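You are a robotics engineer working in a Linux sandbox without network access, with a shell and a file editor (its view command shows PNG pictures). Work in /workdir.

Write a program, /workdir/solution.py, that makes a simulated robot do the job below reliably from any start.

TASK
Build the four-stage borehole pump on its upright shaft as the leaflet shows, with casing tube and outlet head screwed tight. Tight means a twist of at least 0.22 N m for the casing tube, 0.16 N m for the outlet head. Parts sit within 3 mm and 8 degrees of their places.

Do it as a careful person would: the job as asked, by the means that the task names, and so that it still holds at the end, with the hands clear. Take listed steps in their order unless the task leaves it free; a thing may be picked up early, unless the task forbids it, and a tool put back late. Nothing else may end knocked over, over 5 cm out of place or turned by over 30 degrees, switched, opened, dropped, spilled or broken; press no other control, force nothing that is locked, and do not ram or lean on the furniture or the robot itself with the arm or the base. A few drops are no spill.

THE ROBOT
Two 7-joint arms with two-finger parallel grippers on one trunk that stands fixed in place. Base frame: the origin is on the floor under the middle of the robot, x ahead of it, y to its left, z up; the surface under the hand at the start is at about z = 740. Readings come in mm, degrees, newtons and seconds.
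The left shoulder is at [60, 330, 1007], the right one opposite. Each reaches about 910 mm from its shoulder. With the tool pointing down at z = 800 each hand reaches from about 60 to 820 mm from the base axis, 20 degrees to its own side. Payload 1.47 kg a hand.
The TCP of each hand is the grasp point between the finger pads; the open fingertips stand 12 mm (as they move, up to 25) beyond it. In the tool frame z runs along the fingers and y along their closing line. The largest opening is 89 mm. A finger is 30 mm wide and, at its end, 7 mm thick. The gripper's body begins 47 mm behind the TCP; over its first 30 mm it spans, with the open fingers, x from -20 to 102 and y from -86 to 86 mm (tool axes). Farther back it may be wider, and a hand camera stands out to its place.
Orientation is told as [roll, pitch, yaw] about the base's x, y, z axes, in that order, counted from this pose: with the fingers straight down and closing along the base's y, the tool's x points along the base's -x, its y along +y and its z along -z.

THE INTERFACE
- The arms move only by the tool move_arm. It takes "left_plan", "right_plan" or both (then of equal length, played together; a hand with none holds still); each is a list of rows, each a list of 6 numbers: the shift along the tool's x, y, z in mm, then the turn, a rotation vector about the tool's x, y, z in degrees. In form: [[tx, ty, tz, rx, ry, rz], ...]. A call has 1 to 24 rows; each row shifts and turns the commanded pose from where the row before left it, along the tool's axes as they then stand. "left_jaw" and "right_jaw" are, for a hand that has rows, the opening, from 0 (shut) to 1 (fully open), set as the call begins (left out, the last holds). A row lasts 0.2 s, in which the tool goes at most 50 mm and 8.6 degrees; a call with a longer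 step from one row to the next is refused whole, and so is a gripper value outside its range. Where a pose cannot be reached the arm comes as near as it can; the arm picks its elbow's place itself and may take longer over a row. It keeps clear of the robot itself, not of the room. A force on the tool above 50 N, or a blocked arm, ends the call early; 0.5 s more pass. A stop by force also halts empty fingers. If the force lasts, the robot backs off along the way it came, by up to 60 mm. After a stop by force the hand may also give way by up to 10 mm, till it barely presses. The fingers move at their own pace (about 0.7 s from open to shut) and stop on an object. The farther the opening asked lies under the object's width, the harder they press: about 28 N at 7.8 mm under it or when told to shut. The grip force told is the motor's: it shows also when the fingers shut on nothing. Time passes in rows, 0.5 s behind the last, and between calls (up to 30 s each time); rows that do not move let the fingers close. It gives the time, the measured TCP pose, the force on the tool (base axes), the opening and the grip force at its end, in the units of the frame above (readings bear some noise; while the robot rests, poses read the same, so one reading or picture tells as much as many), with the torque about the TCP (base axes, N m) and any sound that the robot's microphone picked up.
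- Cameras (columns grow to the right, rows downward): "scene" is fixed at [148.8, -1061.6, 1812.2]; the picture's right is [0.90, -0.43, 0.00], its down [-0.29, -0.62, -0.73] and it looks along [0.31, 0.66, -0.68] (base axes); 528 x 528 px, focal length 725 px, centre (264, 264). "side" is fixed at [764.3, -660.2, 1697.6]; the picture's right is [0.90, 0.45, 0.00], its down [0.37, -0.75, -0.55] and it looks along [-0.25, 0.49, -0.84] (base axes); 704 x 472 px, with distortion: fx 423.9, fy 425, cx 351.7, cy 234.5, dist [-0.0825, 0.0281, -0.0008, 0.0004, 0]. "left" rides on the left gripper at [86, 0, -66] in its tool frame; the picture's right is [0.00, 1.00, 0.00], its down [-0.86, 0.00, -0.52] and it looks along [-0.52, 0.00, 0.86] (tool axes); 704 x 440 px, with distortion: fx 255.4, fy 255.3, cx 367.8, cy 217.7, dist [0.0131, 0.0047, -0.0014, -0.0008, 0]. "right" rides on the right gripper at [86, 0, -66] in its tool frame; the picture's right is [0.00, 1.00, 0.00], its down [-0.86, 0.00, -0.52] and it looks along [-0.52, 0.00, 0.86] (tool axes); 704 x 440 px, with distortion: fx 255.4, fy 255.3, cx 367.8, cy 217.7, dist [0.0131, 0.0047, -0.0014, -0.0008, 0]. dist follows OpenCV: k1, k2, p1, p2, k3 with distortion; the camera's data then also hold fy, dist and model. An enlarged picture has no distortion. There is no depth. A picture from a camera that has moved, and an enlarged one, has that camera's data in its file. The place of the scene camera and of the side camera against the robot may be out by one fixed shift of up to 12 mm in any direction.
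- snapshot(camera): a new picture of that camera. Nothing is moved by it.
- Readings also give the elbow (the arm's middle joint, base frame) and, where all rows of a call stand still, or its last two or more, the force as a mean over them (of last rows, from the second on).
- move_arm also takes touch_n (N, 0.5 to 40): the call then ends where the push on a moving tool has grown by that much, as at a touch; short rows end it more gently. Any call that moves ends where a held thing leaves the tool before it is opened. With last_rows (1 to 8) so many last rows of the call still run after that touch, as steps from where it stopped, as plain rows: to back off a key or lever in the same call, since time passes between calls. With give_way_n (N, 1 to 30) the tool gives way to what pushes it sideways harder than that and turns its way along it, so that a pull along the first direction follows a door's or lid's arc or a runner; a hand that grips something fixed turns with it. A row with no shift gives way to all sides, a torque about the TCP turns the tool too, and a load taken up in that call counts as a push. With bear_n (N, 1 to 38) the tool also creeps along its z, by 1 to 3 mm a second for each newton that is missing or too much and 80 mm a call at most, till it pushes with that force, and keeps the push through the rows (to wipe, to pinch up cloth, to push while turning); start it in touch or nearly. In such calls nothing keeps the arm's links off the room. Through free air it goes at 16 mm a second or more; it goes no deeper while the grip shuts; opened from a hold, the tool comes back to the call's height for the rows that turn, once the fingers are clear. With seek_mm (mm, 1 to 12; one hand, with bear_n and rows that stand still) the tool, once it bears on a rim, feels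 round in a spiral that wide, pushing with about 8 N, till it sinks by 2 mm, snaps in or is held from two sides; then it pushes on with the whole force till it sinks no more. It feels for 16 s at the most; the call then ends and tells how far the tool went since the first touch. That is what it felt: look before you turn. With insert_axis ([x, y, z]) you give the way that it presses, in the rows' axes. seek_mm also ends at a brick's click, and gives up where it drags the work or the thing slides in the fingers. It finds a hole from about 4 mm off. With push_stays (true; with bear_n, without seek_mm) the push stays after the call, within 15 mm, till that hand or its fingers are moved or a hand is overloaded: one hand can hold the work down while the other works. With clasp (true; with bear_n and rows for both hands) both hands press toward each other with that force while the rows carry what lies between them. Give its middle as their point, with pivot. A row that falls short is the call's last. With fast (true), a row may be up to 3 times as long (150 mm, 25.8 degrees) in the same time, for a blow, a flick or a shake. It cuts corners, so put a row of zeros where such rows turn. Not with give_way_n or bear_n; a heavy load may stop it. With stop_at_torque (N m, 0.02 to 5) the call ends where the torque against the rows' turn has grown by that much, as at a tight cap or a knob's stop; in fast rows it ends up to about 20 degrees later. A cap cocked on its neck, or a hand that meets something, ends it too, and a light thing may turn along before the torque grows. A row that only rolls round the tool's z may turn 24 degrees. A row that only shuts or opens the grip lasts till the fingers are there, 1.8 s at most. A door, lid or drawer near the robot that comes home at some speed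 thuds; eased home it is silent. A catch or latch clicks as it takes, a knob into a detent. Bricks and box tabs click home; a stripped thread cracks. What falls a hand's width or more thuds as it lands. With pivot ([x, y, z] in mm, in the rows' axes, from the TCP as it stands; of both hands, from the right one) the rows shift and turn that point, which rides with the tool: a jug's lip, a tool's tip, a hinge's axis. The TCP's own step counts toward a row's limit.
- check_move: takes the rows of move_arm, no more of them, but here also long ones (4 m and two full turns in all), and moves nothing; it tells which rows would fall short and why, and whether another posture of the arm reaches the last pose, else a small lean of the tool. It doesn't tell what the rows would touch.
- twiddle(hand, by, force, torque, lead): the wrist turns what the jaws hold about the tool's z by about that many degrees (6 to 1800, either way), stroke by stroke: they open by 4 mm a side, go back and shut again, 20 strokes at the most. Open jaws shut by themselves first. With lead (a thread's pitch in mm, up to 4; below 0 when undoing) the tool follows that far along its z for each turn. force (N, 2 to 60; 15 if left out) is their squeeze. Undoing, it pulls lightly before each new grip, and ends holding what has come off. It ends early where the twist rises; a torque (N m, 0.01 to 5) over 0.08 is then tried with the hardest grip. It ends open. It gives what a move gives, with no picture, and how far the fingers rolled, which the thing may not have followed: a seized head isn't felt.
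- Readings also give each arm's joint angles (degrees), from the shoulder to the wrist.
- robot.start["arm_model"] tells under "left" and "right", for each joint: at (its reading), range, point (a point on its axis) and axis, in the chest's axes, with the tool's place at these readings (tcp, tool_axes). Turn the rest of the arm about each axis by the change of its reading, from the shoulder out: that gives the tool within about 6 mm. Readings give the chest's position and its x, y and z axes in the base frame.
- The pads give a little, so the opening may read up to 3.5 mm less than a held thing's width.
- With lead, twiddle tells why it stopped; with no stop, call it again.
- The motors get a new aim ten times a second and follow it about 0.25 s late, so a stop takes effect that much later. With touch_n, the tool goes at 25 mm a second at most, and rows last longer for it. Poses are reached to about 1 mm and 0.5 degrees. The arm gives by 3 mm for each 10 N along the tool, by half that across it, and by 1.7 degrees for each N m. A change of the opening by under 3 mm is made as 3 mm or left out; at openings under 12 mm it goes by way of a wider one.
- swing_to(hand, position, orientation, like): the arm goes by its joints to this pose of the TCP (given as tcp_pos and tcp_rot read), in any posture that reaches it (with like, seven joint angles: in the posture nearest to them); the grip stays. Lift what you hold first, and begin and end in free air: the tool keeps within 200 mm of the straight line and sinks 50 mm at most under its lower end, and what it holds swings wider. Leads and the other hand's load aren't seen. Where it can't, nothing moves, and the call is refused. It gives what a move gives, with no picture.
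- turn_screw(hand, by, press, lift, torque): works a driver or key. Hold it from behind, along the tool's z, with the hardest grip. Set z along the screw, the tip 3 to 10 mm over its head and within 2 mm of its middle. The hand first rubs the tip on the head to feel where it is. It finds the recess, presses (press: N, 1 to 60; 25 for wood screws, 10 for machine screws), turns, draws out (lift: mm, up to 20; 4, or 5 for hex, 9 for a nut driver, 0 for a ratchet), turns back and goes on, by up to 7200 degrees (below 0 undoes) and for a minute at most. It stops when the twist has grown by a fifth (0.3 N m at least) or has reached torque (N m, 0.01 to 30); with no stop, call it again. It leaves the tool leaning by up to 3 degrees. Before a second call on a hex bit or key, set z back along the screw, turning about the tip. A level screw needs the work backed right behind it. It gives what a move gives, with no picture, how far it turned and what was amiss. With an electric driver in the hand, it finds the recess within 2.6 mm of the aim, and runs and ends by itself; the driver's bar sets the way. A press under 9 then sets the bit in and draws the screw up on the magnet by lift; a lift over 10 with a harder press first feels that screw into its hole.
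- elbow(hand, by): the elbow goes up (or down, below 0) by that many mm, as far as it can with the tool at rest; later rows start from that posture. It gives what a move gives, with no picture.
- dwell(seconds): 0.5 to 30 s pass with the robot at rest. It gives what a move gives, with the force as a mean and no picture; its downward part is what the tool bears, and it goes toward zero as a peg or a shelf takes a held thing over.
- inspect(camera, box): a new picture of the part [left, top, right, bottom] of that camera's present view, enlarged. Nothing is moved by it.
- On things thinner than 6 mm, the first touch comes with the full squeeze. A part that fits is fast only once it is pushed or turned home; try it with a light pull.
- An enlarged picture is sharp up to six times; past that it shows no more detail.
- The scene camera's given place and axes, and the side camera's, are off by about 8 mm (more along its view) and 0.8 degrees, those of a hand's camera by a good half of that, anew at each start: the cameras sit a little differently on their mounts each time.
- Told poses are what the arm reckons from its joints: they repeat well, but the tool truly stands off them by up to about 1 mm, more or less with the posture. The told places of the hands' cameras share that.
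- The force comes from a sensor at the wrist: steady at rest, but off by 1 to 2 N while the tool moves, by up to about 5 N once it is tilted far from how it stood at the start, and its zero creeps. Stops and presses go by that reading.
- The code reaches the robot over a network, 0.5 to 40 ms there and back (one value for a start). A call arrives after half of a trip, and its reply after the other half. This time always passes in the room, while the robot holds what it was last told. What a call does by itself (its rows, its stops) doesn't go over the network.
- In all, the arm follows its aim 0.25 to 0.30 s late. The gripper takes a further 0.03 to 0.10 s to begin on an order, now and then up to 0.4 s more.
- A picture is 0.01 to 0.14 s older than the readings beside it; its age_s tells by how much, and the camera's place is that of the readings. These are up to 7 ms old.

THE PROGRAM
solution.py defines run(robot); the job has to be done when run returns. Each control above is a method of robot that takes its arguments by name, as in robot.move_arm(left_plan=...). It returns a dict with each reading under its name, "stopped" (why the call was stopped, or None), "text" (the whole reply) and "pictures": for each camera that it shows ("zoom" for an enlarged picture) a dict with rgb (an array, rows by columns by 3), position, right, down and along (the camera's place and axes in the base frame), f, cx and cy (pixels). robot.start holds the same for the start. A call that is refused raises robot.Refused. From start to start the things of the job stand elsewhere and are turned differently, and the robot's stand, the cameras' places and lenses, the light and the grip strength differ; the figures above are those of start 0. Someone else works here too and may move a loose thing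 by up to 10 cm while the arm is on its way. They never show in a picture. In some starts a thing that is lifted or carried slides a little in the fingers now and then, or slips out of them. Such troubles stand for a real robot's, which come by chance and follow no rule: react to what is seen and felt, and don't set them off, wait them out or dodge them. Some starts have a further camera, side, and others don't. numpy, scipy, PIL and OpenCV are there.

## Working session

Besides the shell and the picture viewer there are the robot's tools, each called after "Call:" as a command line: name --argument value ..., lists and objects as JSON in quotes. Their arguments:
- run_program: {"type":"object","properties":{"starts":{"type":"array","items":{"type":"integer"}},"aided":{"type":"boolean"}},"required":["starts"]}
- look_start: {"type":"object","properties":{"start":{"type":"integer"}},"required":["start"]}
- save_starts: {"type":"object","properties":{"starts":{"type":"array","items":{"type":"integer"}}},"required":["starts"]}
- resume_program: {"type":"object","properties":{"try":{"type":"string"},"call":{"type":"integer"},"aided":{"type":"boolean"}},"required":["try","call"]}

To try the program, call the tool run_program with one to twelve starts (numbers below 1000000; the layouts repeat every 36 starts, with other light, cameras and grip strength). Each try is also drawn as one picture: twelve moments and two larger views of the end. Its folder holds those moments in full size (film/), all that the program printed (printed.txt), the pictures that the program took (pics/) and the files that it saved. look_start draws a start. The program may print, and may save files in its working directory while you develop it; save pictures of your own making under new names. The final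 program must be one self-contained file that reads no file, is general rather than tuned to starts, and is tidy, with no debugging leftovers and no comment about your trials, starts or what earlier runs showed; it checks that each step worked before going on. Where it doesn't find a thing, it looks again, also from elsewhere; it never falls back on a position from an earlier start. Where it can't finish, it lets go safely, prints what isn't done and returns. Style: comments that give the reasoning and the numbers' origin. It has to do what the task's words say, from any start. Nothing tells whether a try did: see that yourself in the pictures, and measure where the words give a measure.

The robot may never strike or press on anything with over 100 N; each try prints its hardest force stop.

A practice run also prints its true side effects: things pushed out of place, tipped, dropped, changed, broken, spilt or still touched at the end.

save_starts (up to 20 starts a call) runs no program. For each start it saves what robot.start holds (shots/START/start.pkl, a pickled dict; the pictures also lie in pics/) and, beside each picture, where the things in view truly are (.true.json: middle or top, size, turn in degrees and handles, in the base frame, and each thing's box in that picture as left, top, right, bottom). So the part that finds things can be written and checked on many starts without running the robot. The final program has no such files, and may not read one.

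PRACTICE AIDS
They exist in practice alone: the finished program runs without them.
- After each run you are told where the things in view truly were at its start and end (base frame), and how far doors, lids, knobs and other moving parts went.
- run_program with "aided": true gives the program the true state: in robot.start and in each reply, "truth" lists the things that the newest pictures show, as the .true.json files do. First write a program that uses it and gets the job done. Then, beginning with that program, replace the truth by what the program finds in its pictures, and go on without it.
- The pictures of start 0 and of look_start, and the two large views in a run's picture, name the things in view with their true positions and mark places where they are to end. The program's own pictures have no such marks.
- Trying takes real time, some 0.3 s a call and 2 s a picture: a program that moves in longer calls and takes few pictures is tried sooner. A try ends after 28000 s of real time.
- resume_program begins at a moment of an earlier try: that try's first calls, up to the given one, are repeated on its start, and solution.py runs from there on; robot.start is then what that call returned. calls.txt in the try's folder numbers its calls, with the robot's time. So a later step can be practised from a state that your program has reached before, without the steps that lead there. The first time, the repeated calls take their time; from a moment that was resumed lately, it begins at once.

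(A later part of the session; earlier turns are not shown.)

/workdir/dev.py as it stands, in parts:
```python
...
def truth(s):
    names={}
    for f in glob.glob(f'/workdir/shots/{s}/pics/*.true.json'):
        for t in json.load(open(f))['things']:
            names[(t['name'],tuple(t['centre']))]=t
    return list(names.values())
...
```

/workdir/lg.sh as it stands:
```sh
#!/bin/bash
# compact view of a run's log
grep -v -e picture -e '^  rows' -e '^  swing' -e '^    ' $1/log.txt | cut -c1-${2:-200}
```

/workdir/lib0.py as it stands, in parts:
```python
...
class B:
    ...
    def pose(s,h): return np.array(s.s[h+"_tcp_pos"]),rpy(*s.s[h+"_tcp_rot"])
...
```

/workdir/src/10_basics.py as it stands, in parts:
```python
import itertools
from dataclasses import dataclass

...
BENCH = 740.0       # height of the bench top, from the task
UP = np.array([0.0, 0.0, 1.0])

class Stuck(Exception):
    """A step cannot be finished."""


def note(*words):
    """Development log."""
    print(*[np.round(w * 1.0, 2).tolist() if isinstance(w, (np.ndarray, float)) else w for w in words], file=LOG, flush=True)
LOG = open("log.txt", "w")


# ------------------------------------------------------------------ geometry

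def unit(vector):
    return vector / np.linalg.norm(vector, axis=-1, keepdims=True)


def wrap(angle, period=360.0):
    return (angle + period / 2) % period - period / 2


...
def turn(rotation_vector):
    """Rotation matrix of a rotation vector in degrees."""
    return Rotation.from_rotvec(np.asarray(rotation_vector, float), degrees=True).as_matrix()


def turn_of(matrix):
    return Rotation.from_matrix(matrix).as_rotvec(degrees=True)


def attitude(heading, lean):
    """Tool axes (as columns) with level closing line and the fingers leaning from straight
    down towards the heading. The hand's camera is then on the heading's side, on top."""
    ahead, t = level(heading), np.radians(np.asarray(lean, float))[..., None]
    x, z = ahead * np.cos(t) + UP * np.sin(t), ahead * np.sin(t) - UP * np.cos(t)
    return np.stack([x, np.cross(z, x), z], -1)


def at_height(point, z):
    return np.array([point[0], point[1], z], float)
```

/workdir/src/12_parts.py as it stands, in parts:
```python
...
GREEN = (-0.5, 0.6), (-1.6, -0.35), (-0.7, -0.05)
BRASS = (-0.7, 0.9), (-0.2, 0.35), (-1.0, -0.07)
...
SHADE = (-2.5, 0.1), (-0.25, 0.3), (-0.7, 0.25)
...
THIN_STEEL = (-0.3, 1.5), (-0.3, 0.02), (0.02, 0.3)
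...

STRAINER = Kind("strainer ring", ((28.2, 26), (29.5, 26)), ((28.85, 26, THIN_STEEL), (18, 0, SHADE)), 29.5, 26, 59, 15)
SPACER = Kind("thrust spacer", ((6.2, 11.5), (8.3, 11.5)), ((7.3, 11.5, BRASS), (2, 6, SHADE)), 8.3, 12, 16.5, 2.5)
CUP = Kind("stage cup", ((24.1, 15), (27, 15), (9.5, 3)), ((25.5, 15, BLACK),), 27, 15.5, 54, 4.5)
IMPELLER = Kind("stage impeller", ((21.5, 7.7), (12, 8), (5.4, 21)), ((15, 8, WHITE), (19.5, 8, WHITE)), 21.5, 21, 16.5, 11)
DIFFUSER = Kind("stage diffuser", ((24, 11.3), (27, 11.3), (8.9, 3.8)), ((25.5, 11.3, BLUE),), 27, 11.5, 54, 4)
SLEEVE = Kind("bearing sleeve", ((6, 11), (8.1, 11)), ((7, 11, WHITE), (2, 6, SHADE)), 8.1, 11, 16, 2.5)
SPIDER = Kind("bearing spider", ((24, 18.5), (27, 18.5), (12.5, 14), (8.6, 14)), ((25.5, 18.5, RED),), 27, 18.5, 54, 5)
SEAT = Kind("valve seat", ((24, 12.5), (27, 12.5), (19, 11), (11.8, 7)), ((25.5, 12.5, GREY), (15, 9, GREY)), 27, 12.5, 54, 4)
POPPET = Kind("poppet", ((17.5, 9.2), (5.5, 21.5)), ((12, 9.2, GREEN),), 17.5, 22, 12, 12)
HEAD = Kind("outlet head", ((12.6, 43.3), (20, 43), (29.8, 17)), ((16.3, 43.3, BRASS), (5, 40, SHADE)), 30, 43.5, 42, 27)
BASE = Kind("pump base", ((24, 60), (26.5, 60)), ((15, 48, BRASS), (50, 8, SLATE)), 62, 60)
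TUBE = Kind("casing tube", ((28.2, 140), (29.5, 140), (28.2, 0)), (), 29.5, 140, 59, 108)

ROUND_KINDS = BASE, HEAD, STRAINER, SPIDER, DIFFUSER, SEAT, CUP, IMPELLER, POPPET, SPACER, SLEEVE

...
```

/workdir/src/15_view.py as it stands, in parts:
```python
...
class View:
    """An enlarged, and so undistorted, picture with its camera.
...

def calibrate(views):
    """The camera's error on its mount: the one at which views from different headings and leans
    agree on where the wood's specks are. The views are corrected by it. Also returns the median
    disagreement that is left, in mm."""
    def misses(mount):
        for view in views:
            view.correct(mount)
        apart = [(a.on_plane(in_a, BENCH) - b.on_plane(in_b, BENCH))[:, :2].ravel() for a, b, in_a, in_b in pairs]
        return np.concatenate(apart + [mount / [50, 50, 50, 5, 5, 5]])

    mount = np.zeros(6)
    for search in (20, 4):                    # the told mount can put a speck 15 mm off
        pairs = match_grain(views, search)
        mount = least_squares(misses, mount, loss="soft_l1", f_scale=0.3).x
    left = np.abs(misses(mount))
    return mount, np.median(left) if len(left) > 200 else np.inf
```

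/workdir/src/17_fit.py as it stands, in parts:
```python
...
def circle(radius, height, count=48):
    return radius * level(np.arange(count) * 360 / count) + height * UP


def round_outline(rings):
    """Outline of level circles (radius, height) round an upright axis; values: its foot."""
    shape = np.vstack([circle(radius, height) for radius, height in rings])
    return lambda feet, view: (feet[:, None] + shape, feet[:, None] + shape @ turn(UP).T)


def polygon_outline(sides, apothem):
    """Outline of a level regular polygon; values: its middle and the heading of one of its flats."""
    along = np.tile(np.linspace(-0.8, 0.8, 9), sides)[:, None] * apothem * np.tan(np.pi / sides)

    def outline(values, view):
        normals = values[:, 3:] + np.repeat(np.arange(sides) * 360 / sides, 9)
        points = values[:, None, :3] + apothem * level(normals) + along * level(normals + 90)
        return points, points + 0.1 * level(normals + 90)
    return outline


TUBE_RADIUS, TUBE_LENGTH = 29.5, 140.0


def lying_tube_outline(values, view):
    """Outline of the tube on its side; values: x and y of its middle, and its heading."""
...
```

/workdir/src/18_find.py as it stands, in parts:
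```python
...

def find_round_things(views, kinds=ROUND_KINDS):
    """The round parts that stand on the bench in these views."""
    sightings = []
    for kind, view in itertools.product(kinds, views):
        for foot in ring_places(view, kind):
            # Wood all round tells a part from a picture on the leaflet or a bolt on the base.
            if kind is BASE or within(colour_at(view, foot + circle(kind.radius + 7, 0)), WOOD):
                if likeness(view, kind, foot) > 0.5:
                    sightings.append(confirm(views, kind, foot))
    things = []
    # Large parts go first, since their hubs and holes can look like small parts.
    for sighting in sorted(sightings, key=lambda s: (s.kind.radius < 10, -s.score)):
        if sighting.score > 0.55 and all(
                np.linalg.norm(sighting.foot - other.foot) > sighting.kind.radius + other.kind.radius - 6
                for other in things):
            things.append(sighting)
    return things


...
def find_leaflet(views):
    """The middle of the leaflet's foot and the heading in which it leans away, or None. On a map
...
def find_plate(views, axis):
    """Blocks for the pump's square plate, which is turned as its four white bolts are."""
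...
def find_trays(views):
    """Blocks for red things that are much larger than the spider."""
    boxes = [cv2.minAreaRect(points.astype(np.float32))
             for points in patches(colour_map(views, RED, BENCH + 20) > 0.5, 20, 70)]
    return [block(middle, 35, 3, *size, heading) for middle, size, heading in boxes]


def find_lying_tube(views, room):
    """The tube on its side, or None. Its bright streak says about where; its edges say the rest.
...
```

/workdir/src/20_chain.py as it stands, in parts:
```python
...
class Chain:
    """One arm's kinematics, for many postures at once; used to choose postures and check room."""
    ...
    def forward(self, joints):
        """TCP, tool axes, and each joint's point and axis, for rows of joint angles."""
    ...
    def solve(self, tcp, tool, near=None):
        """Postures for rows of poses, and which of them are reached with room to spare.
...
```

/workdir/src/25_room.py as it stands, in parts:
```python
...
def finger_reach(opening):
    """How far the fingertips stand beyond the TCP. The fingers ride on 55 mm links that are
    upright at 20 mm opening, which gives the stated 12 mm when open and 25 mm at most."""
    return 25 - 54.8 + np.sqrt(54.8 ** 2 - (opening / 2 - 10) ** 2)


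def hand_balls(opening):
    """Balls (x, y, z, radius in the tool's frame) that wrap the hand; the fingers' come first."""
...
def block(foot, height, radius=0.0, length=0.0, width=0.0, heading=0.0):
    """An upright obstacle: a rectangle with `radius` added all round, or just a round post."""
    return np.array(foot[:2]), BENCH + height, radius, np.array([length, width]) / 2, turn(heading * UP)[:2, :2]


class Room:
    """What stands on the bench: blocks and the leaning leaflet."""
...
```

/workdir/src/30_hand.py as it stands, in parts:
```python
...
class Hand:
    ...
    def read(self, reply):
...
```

```bash
cd /workdir; ./lg.sh runs/022_start0 160 | head -90; python -c "
exec(open('dev.py').read())
for t in truth(0): print({k:v for k,v in t.items() if k!='box'})
" | cut -c1-220
```

```text
CHECKPOINT 8 252
TAKE stage cup [673.06, -110.55, 740.0] right 82.5 44.0 70 1.07
  at grasp [-1.48, 1.43, 0.0] 0.77 (array([ 673.24, -110.28,  739.6 ]), np.float64(0.783279846972167))
  heading 82.5 2.11 [-13.0, 22.0, 33.0, 119.0, 54.0, 36.0, -110.0]
  held [0.04, -0.3, -0.33] 0.7 [-17.27, 0.08, 26.58]
  tip right [565.17, -59.42, 897.0] -30.0 0.94
  down 147.0 [0.27, 0.35, 147.07] [1.5, -0.2, 3.9]
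  down 127.0 [-0.13, 0.05, 127.17] [1.4, -0.4, 3.8]
  down 115.9 [-0.33, 0.05, 115.97] [1.5, -0.2, 3.7]
  down 105.9 [-0.03, 0.15, 106.07] [1.6, -0.2, 3.7]
  down 94.9 [0.17, -0.05, 101.07] [1.7, -0.5, 3.9]
  held [-0.19, -0.07, 0.11] 0.77 [-17.27, -0.1, 26.44]
PUT stage cup 100.9 101.18 [-11.0, 21.0, 31.0, 119.0, 55.0, 36.0, -110.0]
  placed [0.15, -0.11, 100.16] 0.87
CHECKPOINT 9 282
TAKE stage impeller [500.5, -272.15, 740.0] left 0.0 44.0 32.5 0.54
  at grasp [0.25, -0.15, 0.0] 0.74 (array([ 501.91, -273.08,  739.85]), np.float64(0.7438120721705536))
  held [-0.22, -1.26, -0.11] 0.36 [-21.48, 1.26, 34.74]
  bore [-0.02, 0.06, 21.0] 10.0 0.62
  heading 20.0 1.6 [75.0, 32.0, -32.0, 103.0, -41.0, 39.0, 100.0]
  held [-0.52, 0.26, -0.67] 0.4 [-22.23, 0.84, 34.94]
  bore [0.01, -0.02, 21.0] -30.37 0.83
  tip left [566.31, -60.35, 897.0] 30.37 0.96
  down 147.0 [0.35, 0.17, 146.99] [-1.3, 0.5, -0.2]
  down 127.0 [-0.03, 0.11, 127.39] [-0.1, 0.2, -0.2]
  down 118.5 [0.09, 0.05, 118.59] [-0.3, 0.0, 0.3]
  down 108.5 [-0.11, -0.05, 109.39] [-0.3, 0.1, 0.0]
  down 97.5 [0.27, 0.11, 103.09] [-0.6, 0.0, 0.2]
  held [-0.22, -0.85, 1.11] 0.32 [-21.83, 1.55, 33.79]
  bore [-0.86, 1.2, 21.0] -25.93 0.53
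PUT stage impeller 103.5 104.2 [74.0, 33.0, -31.0, 102.0, -40.0, 41.0, 100.0]
  placed [0.15, -0.26, 104.64] 0.72
CHECKPOINT 10 311
TAKE stage diffuser [787.65, -404.43, 740.0] right -60.0 44.0 70 0.59
  at grasp [0.05, -0.64, 0.0] 0.91 (array([ 787.53, -405.58,  739.85]), np.float64(0.9124130434080622))
  heading -30.0 2.63 [55.0, 19.0, -16.0, 116.0, -57.0, 44.0, 113.0]
  held [0.48, 0.96, -0.56] 0.87 [-17.09, -1.08, 27.52]
  tip right [565.57, -59.57, 897.0] 30.0 0.98
  down 147.0 [-0.42, -0.11, 146.95] [-1.1, -1.5, -1.1]
  down 128.4 [-0.42, 0.29, 128.05] [-1.1, -1.5, -1.1]
  down 127.0 [-0.42, 0.19, 127.25] [-1.1, -1.5, -1.3]
  down 118.4 [-0.32, 0.49, 118.85] [-1.1, -1.4, -1.2]
  down 107.4 [-0.22, 0.79, 113.65] [-2.7, -1.7, 3.3]
  held [0.04, 0.0, 0.11] 0.86 [-16.99, -1.09, 27.46]
PUT stage diffuser 113.4 113.76 [55.0, 19.0, -16.0, 116.0, -57.0, 45.0, 112.0]
  placed [-0.07, 0.56, 114.73] 0.9
CHECKPOINT 11 339
TAKE stage cup [339.5, 138.12, 740.0] right 82.5 50.0 70 1.39
  at grasp [0.1, 1.63, 0.0] 0.8 (array([336.6 , 139.39, 739.85]), np.float64(0.8004594154707405))
  heading 52.5 1.21 [15.0, 23.0, -8.0, 125.0, -77.0, -36.0, 44.0]
  held [-0.74, 0.07, 0.11] 0.66 [-17.53, -0.63, 25.76]
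  tip right [565.02, -59.46, 897.0] -29.63 0.97
  down 147.0 [-0.17, -0.04, 147.31] [1.0, -1.1, 3.4]
  down 137.5 [0.43, -0.24, 137.81] [1.1, -1.3, 3.5]
  down 127.5 [0.33, -0.04, 127.51] [1.2, -1.3, 3.4]
  down 127.0 [0.43, -0.04, 127.51] [1.4, -1.3, 3.5]
  down 116.5 [0.28, 0.05, 122.94] [1.2, -1.2, 3.4]
  held [0.59, -0.11, 0.0] 0.87 [-17.36, -0.09, 25.97]
PUT stage cup 122.5 122.94 [15.0, 23.0, -9.0, 125.0, -77.0, -37.0, 44.0]
  placed [0.59, 0.22, 123.54] 0.89
CHECKPOINT 12 369
TAKE stage impeller [660.09, -32.92, 740.0] left -90.0 44.0 32.5 0.77
  at grasp [-0.4, 0.0, 0.0] 0.76 (array([660.35, -33.96, 739.8 ]), np.float64(0.7606035713774472))
  held [0.78, -0.37, -0.89] 0.37 [-21.77, -0.78, 35.4]
  bore [-0.02, -0.04, 21.0] -23.33 0.71
  heading -96.3 1.39 [0.0, 30.0, 31.0, 102.0, 40.0, 43.0, -99.0]
  held [0.22, 0.26, 0.0] 0.43 [-21.97, -0.97, 35.21]
  bore [-0.11, -0.01, 21.0] -29.26 0.84
  tip left [565.87, -61.13, 897.0] -29.63 0.97
  down 147.0 [0.13, 0.37, 147.02] [-0.8, -1.0, 0.1]
  down 140.1 [0.33, 0.34, 139.81] [-0.5, 0.0, -0.2]
  down 130.1 [0.23, -0.36, 129.91] [-0.1, 0.6, 0.2]
  down 127.0 [0.33, -0.26, 126.71] [-0.4, 0.2, -0.1]
  down 119.1 [0.33, -0.16, 125.11] [-0.7, 0.3, -0.1]
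  held [-0.33, -0.22, 0.89] 0.37 [-21.17, -0.66, 34.75]
  bore [0.01, 0.02, 21.0] 30.74 0.56
PUT stage impeller 125.1 126.0 [1.0, 31.0, 30.0, 101.0, 40.0, 44.0, -99.0]
  placed [0.3, -0.26, 126.19] 0.82
CHECKPOINT 13 398
TAKE stage diffuser [768.71, -203.77, 740.0] right 67.5 44.0 70 0.68
  at grasp [0.05, 0.15, 0.0] 0.94 (array([ 769.85, -203.75,  740.1 ]), np.float64(0.9371770812746524))
  heading 77.5 1.83 [-17.0, 16.0, 38.0, 121.0, 55.0, 34.0, -103.0]
  held [-0.15, 0.15, -0.33] 0.9 [-17.17, -0.18, 26.96]
  tip right [565.06, -59.46, 897.0] 30.0 0.91
  down 150.0 [0.27, -0.1, 149.98] [1.3, -0.4, 3.6]
  down 147.0 [0.07, -0.3, 146.78] [1.5, -0.6, 3.6]
  down 140.0 [0.02, -0.39, 139.88] [1.5, -0.4, 3.5]
  down 129.0 [0.22, -0.39, 135.68] [1.5, -0.4, 3.7]
  held [0.3, -0.15, -0.33] 0.9 [-17.46, 0.14, 27.15]
PUT stage diffuser 135.0 135.34 [-18.0, 16.0, 39.0, 121.0, 54.0, 34.0, -103.0]
{'name': 'strainer ring', 'centre': [465.0, -4.0, 753.0], 'size': [59.0, 59.0, 26.0], 'yaw': -54.0, 'tilt': 0, 'foot_top_z': [740.0, 766.0]}
{'name': 'thrust spacer', 'centre': [765.0, 145.0, 746.0], 'size': [17.0, 17.0, 12.0], 'yaw': -2.0, 'tilt': 0, 'foot_top_z': [740.0, 752.0]}
{'name': 'stage cup', 'centre': [673.0, -111.0, 748.0], 'size': [54.0, 54.0, 16.0], 'yaw': 96.0, 'tilt': 0, 'foot_top_z': [740.0, 755.0]}
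{'name': 'stage impeller', 'centre': [682.0, -193.0, 750.0], 'size': [42.0, 43.0, 21.0], 'yaw': 100.0, 'tilt': 0, 'foot_top_z': [740.0, 761.0]}
{'name': 'stage diffuser', 'centre': [410.0, -97.0, 746.0], 'size': [54.0, 54.0, 12.0], 'yaw': 165.0, 'tilt': 0, 'foot_top_z': [740.0, 751.0]}
{'name': 'stage cup', 'centre': [636.0, 167.0, 748.0], 'size': [54.0, 54.0, 16.0], 'yaw': -103.0, 'tilt': 0, 'foot_top_z': [740.0, 755.0]}
{'name': 'stage impeller', 'centre': [660.0, -33.0, 750.0], 'size': [42.0, 43.0, 21.0], 'yaw': 37.0, 'tilt': 0, 'foot_top_z': [740.0, 761.0]}
{'name': 'stage diffuser', 'centre': [787.0, -406.0, 746.0], 'size': [54.0, 54.0, 12.0], 'yaw': -4.0, 'tilt': 0, 'foot_top_z': [740.0, 751.0]}
{'name': 'stage cup', 'centre': [337.0, 139.0, 748.0], 'size': [54.0, 54.0, 16.0], 'yaw': 57.0, 'tilt': 0, 'foot_top_z': [740.0, 755.0]}
{'name': 'stage impeller', 'centre': [500.0, -272.0, 750.0], 'size': [42.0, 43.0, 21.0], 'yaw': 70.0, 'tilt': 0, 'foot_top_z': [740.0, 761.0]}
{'name': 'stage diffuser', 'centre': [770.0, -204.0, 746.0], 'size': [54.0, 54.0, 12.0], 'yaw': 54.0, 'tilt': 0, 'foot_top_z': [740.0, 751.0]}
{'name': 'stage cup', 'centre': [665.0, 263.0, 748.0], 'size': [54.0, 54.0, 16.0], 'yaw': -99.0, 'tilt': 0, 'foot_top_z': [740.0, 755.0]}
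{'name': 'stage impeller', 'centre': [367.0, -234.0, 750.0], 'size': [42.0, 43.0, 21.0], 'yaw': 150.0, 'tilt': 0, 'foot_top_z': [740.0, 761.0]}
{'name': 'stage diffuser', 'centre': [554.0, -164.0, 746.0], 'size': [54.0, 54.0, 12.0], 'yaw': -37.0, 'tilt': 0, 'foot_top_z': [740.0, 751.0]}
{'name': 'bearing sleeve', 'centre': [457.0, 83.0, 745.0], 'size': [16.0, 16.0, 11.0], 'yaw': -76.0, 'tilt': 0, 'foot_top_z': [740.0, 751.0]}
{'name': 'bearing spider', 'centre': [718.0, 349.0, 749.0], 'size': [54.0, 54.0, 18.0], 'yaw': -159.0, 'tilt': 0, 'foot_top_z': [740.0, 759.0]}
```

```bash
cd /workdir; grep -h "  new" runs/0{17,18,19,20,21,22,24,27}_start0/log.txt | head; cp -r src src_v0
python - <<'EOF'
import re
def sub(f,a,b,cnt=1):
    s=open(f).read(); assert a in s,(f,a); open(f,'w').write(s.replace(a,b,cnt))
f='src/10_basics.py'
sub(f,'''import itertools
from dataclasses''','''"""Builds the four-stage borehole pump.

The hands' cameras are calibrated on the grain of the bench, which is then mapped. Each part is
picked up with leaning fingers, so that the hand's camera looks straight down on it; the part and
the shaft are measured from one pose, and the part is taken down till it touches at the height
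that it should have. The casing tube is first stood on end. Tube and head are screwed down from
above to a torque. After any setback the hands are cleared, the bench is mapped anew and the step
is tried again.

Lengths are in mm and angles in degrees; places are in the robot's base frame.
"""
import itertools
from collections import Counter
from dataclasses''')
sub(f,'''class Stuck(Exception):
    """A step cannot be finished."""''','''class Setback(Exception):
    """A step has gone wrong, but may work when tried again."""''')
f='src/12_parts.py'
sub(f,'((28.2, 26), (29.5, 26))','((28.2, 26), (29.6, 26))')
sub(f,'((24, 12.5), (27, 12.5), (19, 11), (11.8, 7))','((23.8, 12.5), (27, 12.5), (19, 10.5), (11.8, 7.5))')
sub(f,'((17.5, 9.2), (5.5, 21.5)), ((12, 9.2, GREEN),), 17.5, 22, 12, 12)','((17.5, 8.5), (5.1, 21)), ((12, 8.5, GREEN),), 17.5, 21, 12, 12)')
sub(f,'((12.6, 43.3), (20, 43), (29.8, 17)), ((16.3, 43.3, BRASS), (5, 40, SHADE)), 30, 43.5, 42, 27)','((12.8, 43), (20, 43), (24.3, 21), (29.8, 17)), ((16.3, 43, BRASS), (5, 40, SHADE)),\n            30, 43, 42, 27)')
sub(f,'((28.2, 140), (29.5, 140), (28.2, 0)), (), 29.5, 140, 59, 108)','((28.5, 138), (30, 138)), ((29.2, 138, THIN_STEEL),), 30, 138, 59.5, 108)')
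sub(f,'ROUND_KINDS = BASE, HEAD, STRAINER, SPIDER, DIFFUSER, SEAT, CUP, IMPELLER, POPPET, SPACER, SLEEVE','''LOOSE_KINDS = TUBE, HEAD, STRAINER, SPIDER, DIFFUSER, SEAT, CUP, IMPELLER, POPPET, SPACER, SLEEVE

# The shaft is a hexagon with a tapered tip; the impellers' bores are hexagons, too.
SHAFT_TOP, SHAFT_RADIUS = 157.0, 6.0
TIP_APOTHEM, BORE_APOTHEM = 2.65, 5.35

# The leaflet's steps, with the height above the bench at which each part's foot comes to rest.
# Tube and head rest on their threads there, and go 4 mm lower as they are screwed down.
STEPS = [(STRAINER, 22.0), (SPACER, 48.0),
         *((kind, first + 22 * stage) for stage in range(4)
           for kind, first in ((CUP, 57.2), (IMPELLER, 60.0), (DIFFUSER, 69.8))),
         (SLEEVE, 148.3), (SPIDER, 144.5), (SEAT, 160.3), (POPPET, 164.0), (TUBE, 51.6), (HEAD, 178.6)]
TIGHT = {TUBE: 0.22, HEAD: 0.16}              # N m, from the task
THREAD_LEAD, THREAD_TRAVEL = 1.5, 4.3''')
f='src/17_fit.py'
s=open(f).read()
s=s.replace('TUBE_RADIUS, TUBE_LENGTH = 29.5, 140.0\n\n\n','').replace('TUBE_RADIUS','TUBE.radius').replace('TUBE_LENGTH','TUBE.height')
s=s.replace('''def round_outline(rings):
    """Outline of level circles (radius, height) round an upright axis; values: its foot."""
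    shape = np.vstack([circle(radius, height) for radius, height in rings])
    return lambda feet, view: (feet[:, None] + shape, feet[:, None] + shape @ turn(UP).T)
''','''def round_outline(rings):
    """Outline of level circles (radius, height) round an upright axis; values: its foot."""
    return arcs_outline(np.vstack([circle(radius, height) for radius, height in rings]))


def arcs_outline(shape):
    """The same for any points on such circles."""
    return lambda feet, view: (feet[:, None] + shape, feet[:, None] + shape @ turn(UP).T)


def held_outline(kind, across):
    """The arcs of a part that show between fingers which close along `across`."""
    shape = np.vstack([circle(radius, height, 96) for radius, height in kind.rings])
    return arcs_outline(shape[np.abs(shape @ across) < kind.width / 2 - 1])
''')
open(f,'w').write(s)
f='src/18_find.py'
s=open(f).read()
s=s.replace('TUBE_RADIUS','TUBE.radius').replace('def find_round_things(views, kinds=ROUND_KINDS):','def find_round_things(views, kinds):')
open(f,'w').write(s)
EOF
cat > src/30_hand.py <<'EOF'


# -------------------------------------------------------------------- motion

HAND_AT_ZERO = np.diag([-1.0, 1.0, -1.0])     # tool axes at roll = pitch = yaw = 0
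CAMERA_ON_TOOL = np.array([86.0, 0.0, -66.0])
CAMERA_LOOK = np.array([-0.5176, 0.0, 0.8556])
STILL = [[0.0] * 6]
TOUCH = 6.0                                   # N; well over the 2 N that the sensor is off in motion


@dataclass
class Grip:
    """A part in the fingers; its foot and its axis are in the tool's frame."""
    kind: Kind
    foot: np.ndarray
    axis: np.ndarray

    def balls(self):
        end = min(15.0, self.kind.height / 2)
        return np.array([[*(self.foot + height * self.axis), np.hypot(self.kind.radius, end)]
                         for height in np.linspace(end, self.kind.height - end, 5)])


def posture_cost(joints):
    """Grows as the elbow folds up or stretches out, and as the wrist twists or straightens: a
    straight wrist has to spin round for small moves."""
    elbow, forearm, wrist, roll = joints[:, 3:].T
    return ((np.maximum(elbow - 140, 0) / 10) ** 2 + (np.maximum(60 - elbow, 0) / 15) ** 2
            + (forearm / 110) ** 4 + (roll / 110) ** 4 + (np.maximum(35 - np.abs(wrist), 0) / 8) ** 2)


def shortage(gaps):
    """Cost of the gaps at fingers, hand and arm; steep where one is much less than wanted."""
    return sum(30 * (np.maximum(wanted - gap, 0) / wanted) ** 2 for gap, wanted in zip(gaps, (7, 16, 30)))


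class Hand:
    """One arm with its gripper and camera."""

    def __init__(self, robot, name):
        self.robot, self.name = robot, name
        self.side = 1 if name == "left" else -1
        start = robot.start
        self.chain = Chain(start["arm_model"][name], np.array(start["chest position"]), self.side)
        self.camera = start["pictures"][name]
        self.mount = np.zeros(6)              # the camera's error on its mount, see calibrate()
        self.wood = None                      # the bench's colour, known once it is calibrated
        self.grip = None
        self.read(start)
        self.aim = self.tcp, self.tool        # the commanded pose, from which rows count

    def read(self, reply):
        def told(key):
            return np.array(reply[f"{self.name}_{key}"], float)
        self.tcp, self.joints = told("tcp_pos"), told("joint angles")
        self.tool = Rotation.from_euler("xyz", told("tcp_rot"), degrees=True).as_matrix() @ HAND_AT_ZERO
        self.force, self.torque = told("contact_force"), told("ft_torque")
        self.opening = float(told("grip_width"))
        self.stopped = reply["stopped"]
        if self.stopped:
            self.aim = self.tcp, self.tool
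        if self.grip and self.opening < self.grip.kind.width - 4:
            note("LOST", self.name, self.tcp, self.opening, reply["text"][-600:])
            self.grip = None
            raise Setback("it slipped out of the fingers")

    def foot(self):
        """Where the foot of the part in the fingers is."""
        return self.tcp + self.tool @ self.grip.foot

    # ---- moves along straight lines

    def rows(self, rows, opening=None, **options):
        if opening is not None:
            options[self.name + "_jaw"] = float(np.clip(opening / FULL_OPENING, 0, 1))
        reply = self.robot.move_arm(**{self.name + "_plan": rows}, **options)
        note_move("rows", self, reply, len(rows), options)
        self.read(reply)

    def line(self, tcp, tool=None, **options):
        """Go straight towards a pose. Returns False where the move was stopped."""
        start, axes = self.aim
        tool = axes if tool is None else tool
        spin = turn_of(axes.T @ tool)
        count = int(max(1, np.ceil(np.linalg.norm(tcp - start) / 40), np.ceil(np.linalg.norm(spin) / 8)))
        rows = [[*((axes @ turn(spin * i / count)).T @ (tcp - start) / count).tolist(), *(spin / count).tolist()]
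                for i in range(count)]
        self.aim = np.array(tcp, float), tool
        for first in range(0, count, 24):
            self.rows(rows[first:first + 24], **options)
            if self.stopped:
                return False
        return True

    def go(self, tcp, tool=None, within=1.2, **options):
        """Go straight to a pose through free air, and see that it is reached."""
        tool = self.aim[1] if tool is None else tool
        for _ in range(3):
            if not self.line(tcp, tool, **options):
                raise Setback("the hand was stopped on its way")
            if np.linalg.norm(self.tcp - tcp) > within:
                self.rest()
            if np.linalg.norm(self.tcp - tcp) <= within:
                return
            # In awkward postures the arm falls short and says nothing; rows then count from there.
            self.aim = self.tcp, self.tool
        if np.linalg.norm(self.tcp - tcp) > 2 * within:
            raise Setback("the arm does not reach")

    def rise(self, height):
        if self.aim[0][2] < height:
            self.go(at_height(self.aim[0], height), within=4)

    def feel_down(self, depth):
        """Go down by so much at most; True where that ended at a touch."""
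        return not self.line(self.aim[0] - depth * UP, touch_n=TOUCH)

    def jaws(self, opening):
        """Set the opening; opening the jaws lets go of what they hold."""
        if opening > self.opening:
            self.grip = None
        if abs(opening - self.opening) > 1:
            self.rows(STILL, opening)

    def rest(self):
        """Stand still for a steady force reading."""
        self.rows(STILL * 2)
        return self.force

    # ---- judging ways

    def clearance(self, room, joints, opening=None, grip=None):
        """For rows of postures: the least gap at the fingers, at the rest of the hand and at the arm."""
        tcp, tool, points, axes = self.chain.forward(np.reshape(joints, (-1, 7)))
        balls = hand_balls(self.opening if opening is None else opening)
        centres = tcp[:, None] + balls[:, :3] @ tool.transpose(0, 2, 1)
        gaps = room.gaps(centres, balls[:, 3])
        body = slice(FINGER_BALLS, None)
        gaps[:, body] = np.minimum(gaps[:, body], centres[:, body, 2] - balls[body, 3] - BENCH)
        if grip:
            load = grip.balls()
            gaps = np.hstack([gaps, room.gaps(tcp[:, None] + load[:, :3] @ tool.transpose(0, 2, 1), load[:, 3])])
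        # The forearm lies along joint 5's axis, 343 mm long, and is thickest at the wrist.
        wrist, elbow = points[:, 4], points[:, 3]
        along = axes[:, 4] * np.sign(np.sum(axes[:, 4] * (elbow - wrist), 1, keepdims=True))
        arm = np.stack([wrist + along * far for far in range(0, 350, 57)] + [elbow], 1)
        radii = np.array([62, 58, 52, 48, 48, 48, 48, 65])
        arm_gaps = np.minimum(room.gaps(arm, radii), arm[..., 2] - radii - BENCH)
        return gaps[:, :FINGER_BALLS].min(1), gaps[:, FINGER_BALLS:].min(1), arm_gaps.min(1)

    def carrying_costs(self, room, joints, grip, stops):
        """The worst cost met on straight lines from that posture through the stops, and that of the
        last posture. Each stop is a pair of TCPs and tool axes, with a row for each way to be judged."""
        joints = np.tile(joints, (len(stops[0][0]), 1))
        tcp, tool = self.chain.forward(joints)[:2]
        worst = np.zeros(len(joints))
        for next_tcp, next_tool in stops:
            spin = turn_of(tool.transpose(0, 2, 1) @ next_tool)
            steps = 1 + int(max(np.linalg.norm(next_tcp - tcp, axis=1).max() / 60, np.linalg.norm(spin, axis=1).max() / 15))
            for share in np.arange(1, steps + 1) / steps:
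                joints, reached = self.chain.solve(tcp + share * (next_tcp - tcp), tool @ turn(share * spin), joints)
                gaps = self.clearance(room, joints, grip.kind.width, grip)
                worst = np.maximum(worst, posture_cost(joints) + shortage(gaps) + OUT_OF_REACH * ~reached)
            tcp, tool = next_tcp, next_tool
        return worst + posture_cost(joints)

    # ---- moves by the joints

    def swing(self, tcp, tool, joints):
        angles = Rotation.from_matrix(tool @ HAND_AT_ZERO).as_euler("xyz", degrees=True)
        reply = self.robot.swing_to(hand=self.name, position=tcp.tolist(), orientation=angles.tolist(),
                                    like=joints.tolist())
        self.aim = tcp, tool
        note_move("swing", self, reply, np.abs(reply[self.name + "_joint angles"] - joints).max())
        self.read(reply)
        if self.stopped:
            raise Setback("the hand was stopped on its way")

    def travel(self, room, tcp, tool, joints=None):
        """Take the empty hand to a pose by a way that is clear: a swing, with a straight rise
        before it and a straight descent after it where that is needed.

        Swings also put the arm back into a chosen posture; in rows alone, elbow and wrist
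        drift until a joint is at its limit."""
        tcp = np.array(tcp, float)
        if joints is None:
            joints = self.chain.solve(tcp, tool)[0][0]
        # The way should be 30 mm clear, or no tighter than its ends are.
        wanted = min(30.0, np.min(self.clearance(room, [self.joints, joints])) - 3)
        for height in (0, 950, 1000, 1050, 1100, 1150):
            start, end = (at_height(point, max(point[2], height)) for point in (self.aim[0], tcp))
            first, last = self.chain.solve([start, end], [self.aim[1], tool], [self.joints, joints])[0]
            postures = np.linspace([self.joints, first, last], [first, last, joints], 25).reshape(-1, 7)
            lowest = self.chain.forward(postures)[0][:, 2].min()
            if np.min(self.clearance(room, postures)) < wanted or lowest < min(tcp[2], self.tcp[2]) - 15:
                continue
            self.rise(start[2])
            try:
                self.swing(end, tool, last)
            except self.robot.Refused as why:
                note("  refused", why, start, end)
                continue
            if end[2] > tcp[2]:
                self.go(tcp, within=4)
            return
        raise Setback(f"the {self.name} hand finds no clear way")

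    # ---- pictures

    def pixels(self, points):
        """Roughly where the camera now sees these points; the lens distorts little."""
        across = np.array([0.0, 1.0, 0.0])
        axes = self.tool @ np.column_stack([across, np.cross(CAMERA_LOOK, across), CAMERA_LOOK])
        local = (points - self.tcp - self.tool @ CAMERA_ON_TOOL) @ axes - self.mount[:3]
        return local[..., :2] / local[..., 2:] * self.camera["f"] + [self.camera["cx"], self.camera["cy"]]

    def picture(self, box):
        reply = self.robot.inspect(camera=self.name, box=[int(round(edge)) for edge in box])
        return reply["pictures"]["zoom"]

    def wide_picture(self):
        """The middle of the camera's view, down to the fingertips."""
        middle, tips = self.pixels(self.tcp + self.tool @ [FINGER_HALF_WIDTH, 0, finger_reach(self.opening)])
        return self.picture([middle - 220, 0, middle + 220, tips - 6])

    def close_up(self, point, radius):
        """An enlarged view that holds a ball of this radius round the point."""
        size = np.array(self.camera["rgb"].shape[1::-1])
        ray = unit(point - self.tcp - self.tool @ CAMERA_ON_TOOL)
        across = np.array([self.tool[:, 1], unit(np.cross(ray, self.tool[:, 1]))])
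        pixels = self.pixels(point + radius * np.vstack([across, -across]))
        # Beyond six times, enlarging shows no more.
        half = size / 2 * np.clip((np.ptp(pixels, axis=0) / size).max(), 1 / 6, 1)
        middle = np.clip((pixels.min(0) + pixels.max(0)) / 2, half, size - half)
        note("  picture", self.name, point, radius)
        return View(self.picture([*(middle - half), *(middle + half)]), self.mount, self.wood)

    def calibrate(self, pictures):
        """Learn the camera's mount and the bench's colour, if these pictures agree well enough."""
        wood = np.median(np.vstack([picture["rgb"].reshape(-1, 3) for picture in pictures]), 0)
        mount, error = find_mount([View(picture, np.zeros(6), wood) for picture in pictures])
        note("calibrated", self.name, mount, error, wood)
        if error < 0.6:
            self.mount, self.wood = mount, wood
EOF
sed -i 's/^def calibrate(views):/def find_mount(views):/' src/15_view.py
sed -i 's/see calibrate()/see find_mount()/; s/^TOUCH = 6.0 .*/&\nOUT_OF_REACH = 1000.0                         # as a cost/' src/30_hand.py
cat > src/40_bench.py <<'EOF'


# ------------------------------------------------------------ the bench's map

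# Places of the right hand's camera (x, y, z, heading, lean) for a look round; the left hand's are
# their mirror image. They see every spot twice or more, lie well above all that stands on the
# bench, and differ enough in heading, lean and height to tell the camera's mount.
SURVEY = ((430, -420, 1130, -30, 10), (740, -400, 1120, -20, 16), (560, -300, 1060, 80, 16),
          (720, -150, 1120, 10, 22), (560, -80, 1180, -50, 25), (430, -150, 1130, 20, 16))
SECOND_SURVEY = ((400, -280, 1080, 10, 16), (600, -470, 1080, -40, 16), (800, -330, 1100, 0, 25),
                 (660, -250, 1060, 40, 16), (680, 0, 1080, 30, 22), (440, 0, 1080, 50, 16))


class Bench:
    """What is known of the things on the bench, kept up to date by looking."""

    def __init__(self, hands):
        self.hands = hands
        self.things = []                      # loose parts
        self.axis = None                      # foot of the pump's axis
        self.stack_top = BASE.height          # of what is built so far
        self.leaflet = None
        self.plate, self.trays = [], []       # blocks

    def top(self):
        """Height of the tallest thing on the bench, the leaflet aside."""
        return max(SHAFT_TOP, self.stack_top)

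    def room(self, without=None, pump=True):
        """The obstacles; until the pump is found, all is taken to be as tall as its shaft."""
        if self.axis is None:
            return Room([block((0, 0), SHAFT_TOP, 2000)])
        blocks = self.plate + self.trays
        for thing in self.things:
            kind = thing.kind
            if thing is without:
                continue
            if thing.heading is None:
                blocks.append(block(thing.foot, kind.height, kind.radius))
            else:
                blocks.append(block(thing.foot, 2 * kind.radius, 0, kind.height, 2 * kind.radius, thing.heading))
        if pump:
            blocks += [block(self.axis, 22, 35), block(self.axis, self.stack_top, 30),
                       block(self.axis, SHAFT_TOP, SHAFT_RADIUS)]
        return Room(blocks, self.leaflet)

    def park(self, hand):
        """Take the hand up and aside, out of the other one's way."""
        place = np.array([380.0, hand.side * 450.0, 1100.0])
        if np.linalg.norm(hand.tcp - place) > 10:
            hand.travel(self.room(), place, attitude(hand.side * 20, 15))

    def call(self, hand, tcp, tool, joints=None):
        """Bring this hand, open, to a pose, with the other one out of its way."""
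        self.park(next(other for other in self.hands if other is not hand))
        hand.jaws(FULL_OPENING)
        hand.travel(self.room(), tcp, tool, joints)

    def tour(self, hand, places):
        """Pictures from those of these places of the camera that the hand gets to."""
        pictures = []
        for x, y, z, heading, lean in places:
            tool = attitude(-hand.side * heading, lean)
            try:
                self.call(hand, np.array([x, -hand.side * y, z]) - tool @ CAMERA_ON_TOOL, tool)
            except Setback as why:
                note("  tour", why)
                continue
            pictures.append(hand.wide_picture())
        return pictures

    def survey(self, needed):
        """Map the bench; look from further places if one of the needed parts is not found."""
        pictures = {hand: [] for hand in self.hands}
        for places in (SURVEY, SECOND_SURVEY):
            for hand in self.hands:
                pictures[hand] += self.tour(hand, places)
                if hand.wood is None and pictures[hand]:
                    hand.calibrate(pictures[hand])
            if all(hand.wood is not None for hand in self.hands):
                self.draw_map([View(picture, hand.mount, hand.wood) for hand in self.hands for picture in pictures[hand]],
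                              needed)
                if self.axis is not None and not self.missing(needed):
                    return
        if self.axis is None:
            raise Setback("the pump's base is not found")

    def missing(self, needed):
        return Counter(needed) - Counter(thing.kind for thing in self.things)

    def draw_map(self, views, needed):
        found = find_round_things(views, (BASE, *LOOSE_KINDS) if self.axis is None else set(needed))
        found.sort(key=lambda thing: -thing.score)
        if self.axis is None:
            self.axis = next((thing.foot for thing in found if thing.kind is BASE), None)
            if self.axis is None:
                return
            self.plate = find_plate(views, self.axis)
        self.leaflet = find_leaflet(views) or self.leaflet
        self.trays = find_trays(views)
        self.things = []
        for thing in found:
            if self.missing(needed)[thing.kind] and np.linalg.norm(thing.foot - self.axis) > 50:
                self.things.append(thing)
            else:
                note("  ignored", thing.kind.name, thing.foot, thing.score)
        if self.missing(needed)[TUBE]:
            tube = find_lying_tube(views, self.room())
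            self.things += [tube] if tube else []
        note("MAP", self.axis, self.leaflet, [kind.name for kind in self.missing(needed)])
        for t in self.things: note("   ", t.kind.name, t.foot, t.score, t.heading)

    def add_newcomers(self, view):
        """Add what this view shows in places that were free, since someone may have moved a part."""
        room = self.room()
        newcomers = [thing for thing in find_round_things([view], {thing.kind for thing in self.things} - {TUBE})
                     if room.gaps(thing.foot + UP, thing.kind.radius) > -3]
        for t in newcomers: note("  NEW", t.kind.name, t.foot, t.score)
        self.things += newcomers
        return newcomers

    def free_spots(self, kind, near, count=6):
        """Places with room all round for a part and the fingers, spread out, the nearest first."""
        spots = np.array([[x, y, BENCH] for x in range(400, 720, 20) for y in range(-460, 461, 20)], float)
        gaps = self.room().gaps(spots + UP, kind.radius)
        spots = spots[gaps >= min(60, gaps.max())]
        chosen = []
        for spot in sorted(spots, key=lambda spot: np.linalg.norm(spot - near)):
            if all(np.linalg.norm(spot - other) > 110 for other in chosen):
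                chosen.append(spot)
        return np.array(chosen[:count])
EOF
python - <<'EOF'
f='/workdir/src/10_basics.py'
s=open(f).read()
a=s.index('def note(');b=s.index('# ------------------------------------------------------------------ geometry')
s=s[:a]+'''# dev{
LOG = open("log.txt", "w")
def note(*words):
    print(*[np.round(w * 1.0, 2).tolist() if isinstance(w, (np.ndarray, float)) else w for w in words], file=LOG, flush=True)
def note_move(what, hand, reply, *more):
    g = lambda k: np.array(reply[hand.name + "_" + k], float)
    why = reply["stopped"] or ""
    why = "TOUCH" if "changed by as much as was asked" in why else why[:400]
    note("  " + what, hand.name, getattr(hand.robot, "n", ""), reply["t"], *more, "tcp", g("tcp_pos"), "err", g("tcp_pos") - hand.aim[0], "j", np.round(g("joint angles")).astype(int).tolist(), "F", g("contact_force"), "w", float(g("grip_width")), why, reply.get("sound", ""))
    if reply.get("sound") or why not in ("", "TOUCH"): note("  EVENT", reply["t"], why, reply.get("sound", ""))
# }dev
'''+s[b:]
open(f,'w').write(s)
EOF
```

```text
(no output)
```

```bash
cd /workdir; ls -la src; wc -l src/*.py; grep -n "find_mount\|OUT_OF_REACH" src/*.py; sed -n 1,45p src/10_basics.py; tail -32 src/12_parts.py
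```

```text
total 84
drwxr-xr-x  2 agent agent  4096 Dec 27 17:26 .
drwxr-xr-x 10 agent agent  4096 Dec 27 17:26 ..
-rw-r--r--  1 agent agent  3134 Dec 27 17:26 10_basics.py
-rw-r--r--  1 agent agent  3665 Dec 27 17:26 12_parts.py
-rw-r--r--  1 agent agent  7284 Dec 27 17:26 15_view.py
-rw-r--r--  1 agent agent  4389 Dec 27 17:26 17_fit.py
-rw-r--r--  1 agent agent  7595 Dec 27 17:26 18_find.py
-rw-r--r--  1 agent agent  3305 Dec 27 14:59 20_chain.py
-rw-r--r--  1 agent agent  2945 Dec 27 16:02 25_room.py
-rw-r--r--  1 agent agent 12311 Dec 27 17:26 30_hand.py
-rw-r--r--  1 agent agent  6446 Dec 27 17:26 40_bench.py
-rw-r--r--  1 agent agent  3057 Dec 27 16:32 50_parts.py
-rw-r--r--  1 agent agent  5663 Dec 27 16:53 55_stack.py
   79 src/10_basics.py
   68 src/12_parts.py
  138 src/15_view.py
   84 src/17_fit.py
  145 src/18_find.py
   57 src/20_chain.py
   61 src/25_room.py
  246 src/30_hand.py
  131 src/40_bench.py
   63 src/50_parts.py
  108 src/55_stack.py
 1180 total
src/15_view.py:123:def find_mount(views):
src/30_hand.py:10:OUT_OF_REACH = 1000.0                         # as a cost
src/30_hand.py:48:        self.mount = np.zeros(6)              # the camera's error on its mount, see find_mount()
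src/30_hand.py:165:                worst = np.maximum(worst, posture_cost(joints) + shortage(gaps) + OUT_OF_REACH * ~reached)
src/30_hand.py:243:        mount, error = find_mount([View(picture, np.zeros(6), wood) for picture in pictures])
"""Builds the four-stage borehole pump.

The hands' cameras are calibrated on the grain of the bench, which is then mapped. Each part is
picked up with leaning fingers, so that the hand's camera looks straight down on it; the part and
the shaft are measured from one pose, and the part is taken down till it touches at the height
that it should have. The casing tube is first stood on end. Tube and head are screwed down from
above to a torque. After any setback the hands are cleared, the bench is mapped anew and the step
is tried again.

Lengths are in mm and angles in degrees; places are in the robot's base frame.
"""
import itertools
from collections import Counter
from dataclasses import dataclass

import cv2
import numpy as np
from scipy.ndimage import maximum_filter
from scipy.optimize import least_squares
from scipy.spatial.transform import Rotation

BENCH = 740.0       # height of the bench top, from the task
UP = np.array([0.0, 0.0, 1.0])


class Setback(Exception):
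    """A step has gone wrong, but may work when tried again."""


# dev{
LOG = open("log.txt", "w")
def note(*words):
    print(*[np.round(w * 1.0, 2).tolist() if isinstance(w, (np.ndarray, float)) else w for w in words], file=LOG, flush=True)
def note_move(what, hand, reply, *more):
    g = lambda k: np.array(reply[hand.name + "_" + k], float)
    why = reply["stopped"] or ""
    why = "TOUCH" if "changed by as much as was asked" in why else why[:400]
    note("  " + what, hand.name, getattr(hand.robot, "n", ""), reply["t"], *more, "tcp", g("tcp_pos"), "err", g("tcp_pos") - hand.aim[0], "j", np.round(g("joint angles")).astype(int).tolist(), "F", g("contact_force"), "w", float(g("grip_width")), why, reply.get("sound", ""))
    if reply.get("sound") or why not in ("", "TOUCH"): note("  EVENT", reply["t"], why, reply.get("sound", ""))
# }dev
# ------------------------------------------------------------------ geometry

def unit(vector):
    return vector / np.linalg.norm(vector, axis=-1, keepdims=True)

SLEEVE = Kind("bearing sleeve", ((6, 11), (8.1, 11)), ((7, 11, WHITE), (2, 6, SHADE)), 8.1, 11, 16, 2.5)
SPIDER = Kind("bearing spider", ((24, 18.5), (27, 18.5), (12.5, 14), (8.6, 14)), ((25.5, 18.5, RED),), 27, 18.5, 54, 5)
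SEAT = Kind("valve seat", ((23.8, 12.5), (27, 12.5), (19, 10.5), (11.8, 7.5)), ((25.5, 12.5, GREY), (15, 9, GREY)), 27, 12.5, 54, 4)
POPPET = Kind("poppet", ((17.5, 8.5), (5.1, 21)), ((12, 8.5, GREEN),), 17.5, 21, 12, 12)
HEAD = Kind("outlet head", ((12.8, 43), (20, 43), (24.3, 21), (29.8, 17)), ((16.3, 43, BRASS), (5, 40, SHADE)),
            30, 43, 42, 27)
BASE = Kind("pump base", ((24, 60), (26.5, 60)), ((15, 48, BRASS), (50, 8, SLATE)), 62, 60)
TUBE = Kind("casing tube", ((28.5, 138), (30, 138)), ((29.2, 138, THIN_STEEL),), 30, 138, 59.5, 108)

LOOSE_KINDS = TUBE, HEAD, STRAINER, SPIDER, DIFFUSER, SEAT, CUP, IMPELLER, POPPET, SPACER, SLEEVE

# The shaft is a hexagon with a tapered tip; the impellers' bores are hexagons, too.
SHAFT_TOP, SHAFT_RADIUS = 157.0, 6.0
TIP_APOTHEM, BORE_APOTHEM = 2.65, 5.35

# The leaflet's steps, with the height above the bench at which each part's foot comes to rest.
# Tube and head rest on their threads there, and go 4 mm lower as they are screwed down.
STEPS = [(STRAINER, 22.0), (SPACER, 48.0),
         *((kind, first + 22 * stage) for stage in range(4)
           for kind, first in ((CUP, 57.2), (IMPELLER, 60.0), (DIFFUSER, 69.8))),
         (SLEEVE, 148.3), (SPIDER, 144.5), (SEAT, 160.3), (POPPET, 164.0), (TUBE, 51.6), (HEAD, 178.6)]
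TIGHT = {TUBE: 0.22, HEAD: 0.16}              # N m, from the task
THREAD_LEAD, THREAD_TRAVEL = 1.5, 4.3


@dataclass(eq=False)
class Thing:
    """A part on the bench."""
    kind: Kind
    foot: np.ndarray
    score: float = 1.0
    heading: float = None                     # of the tube's axis while it lies on its side
```

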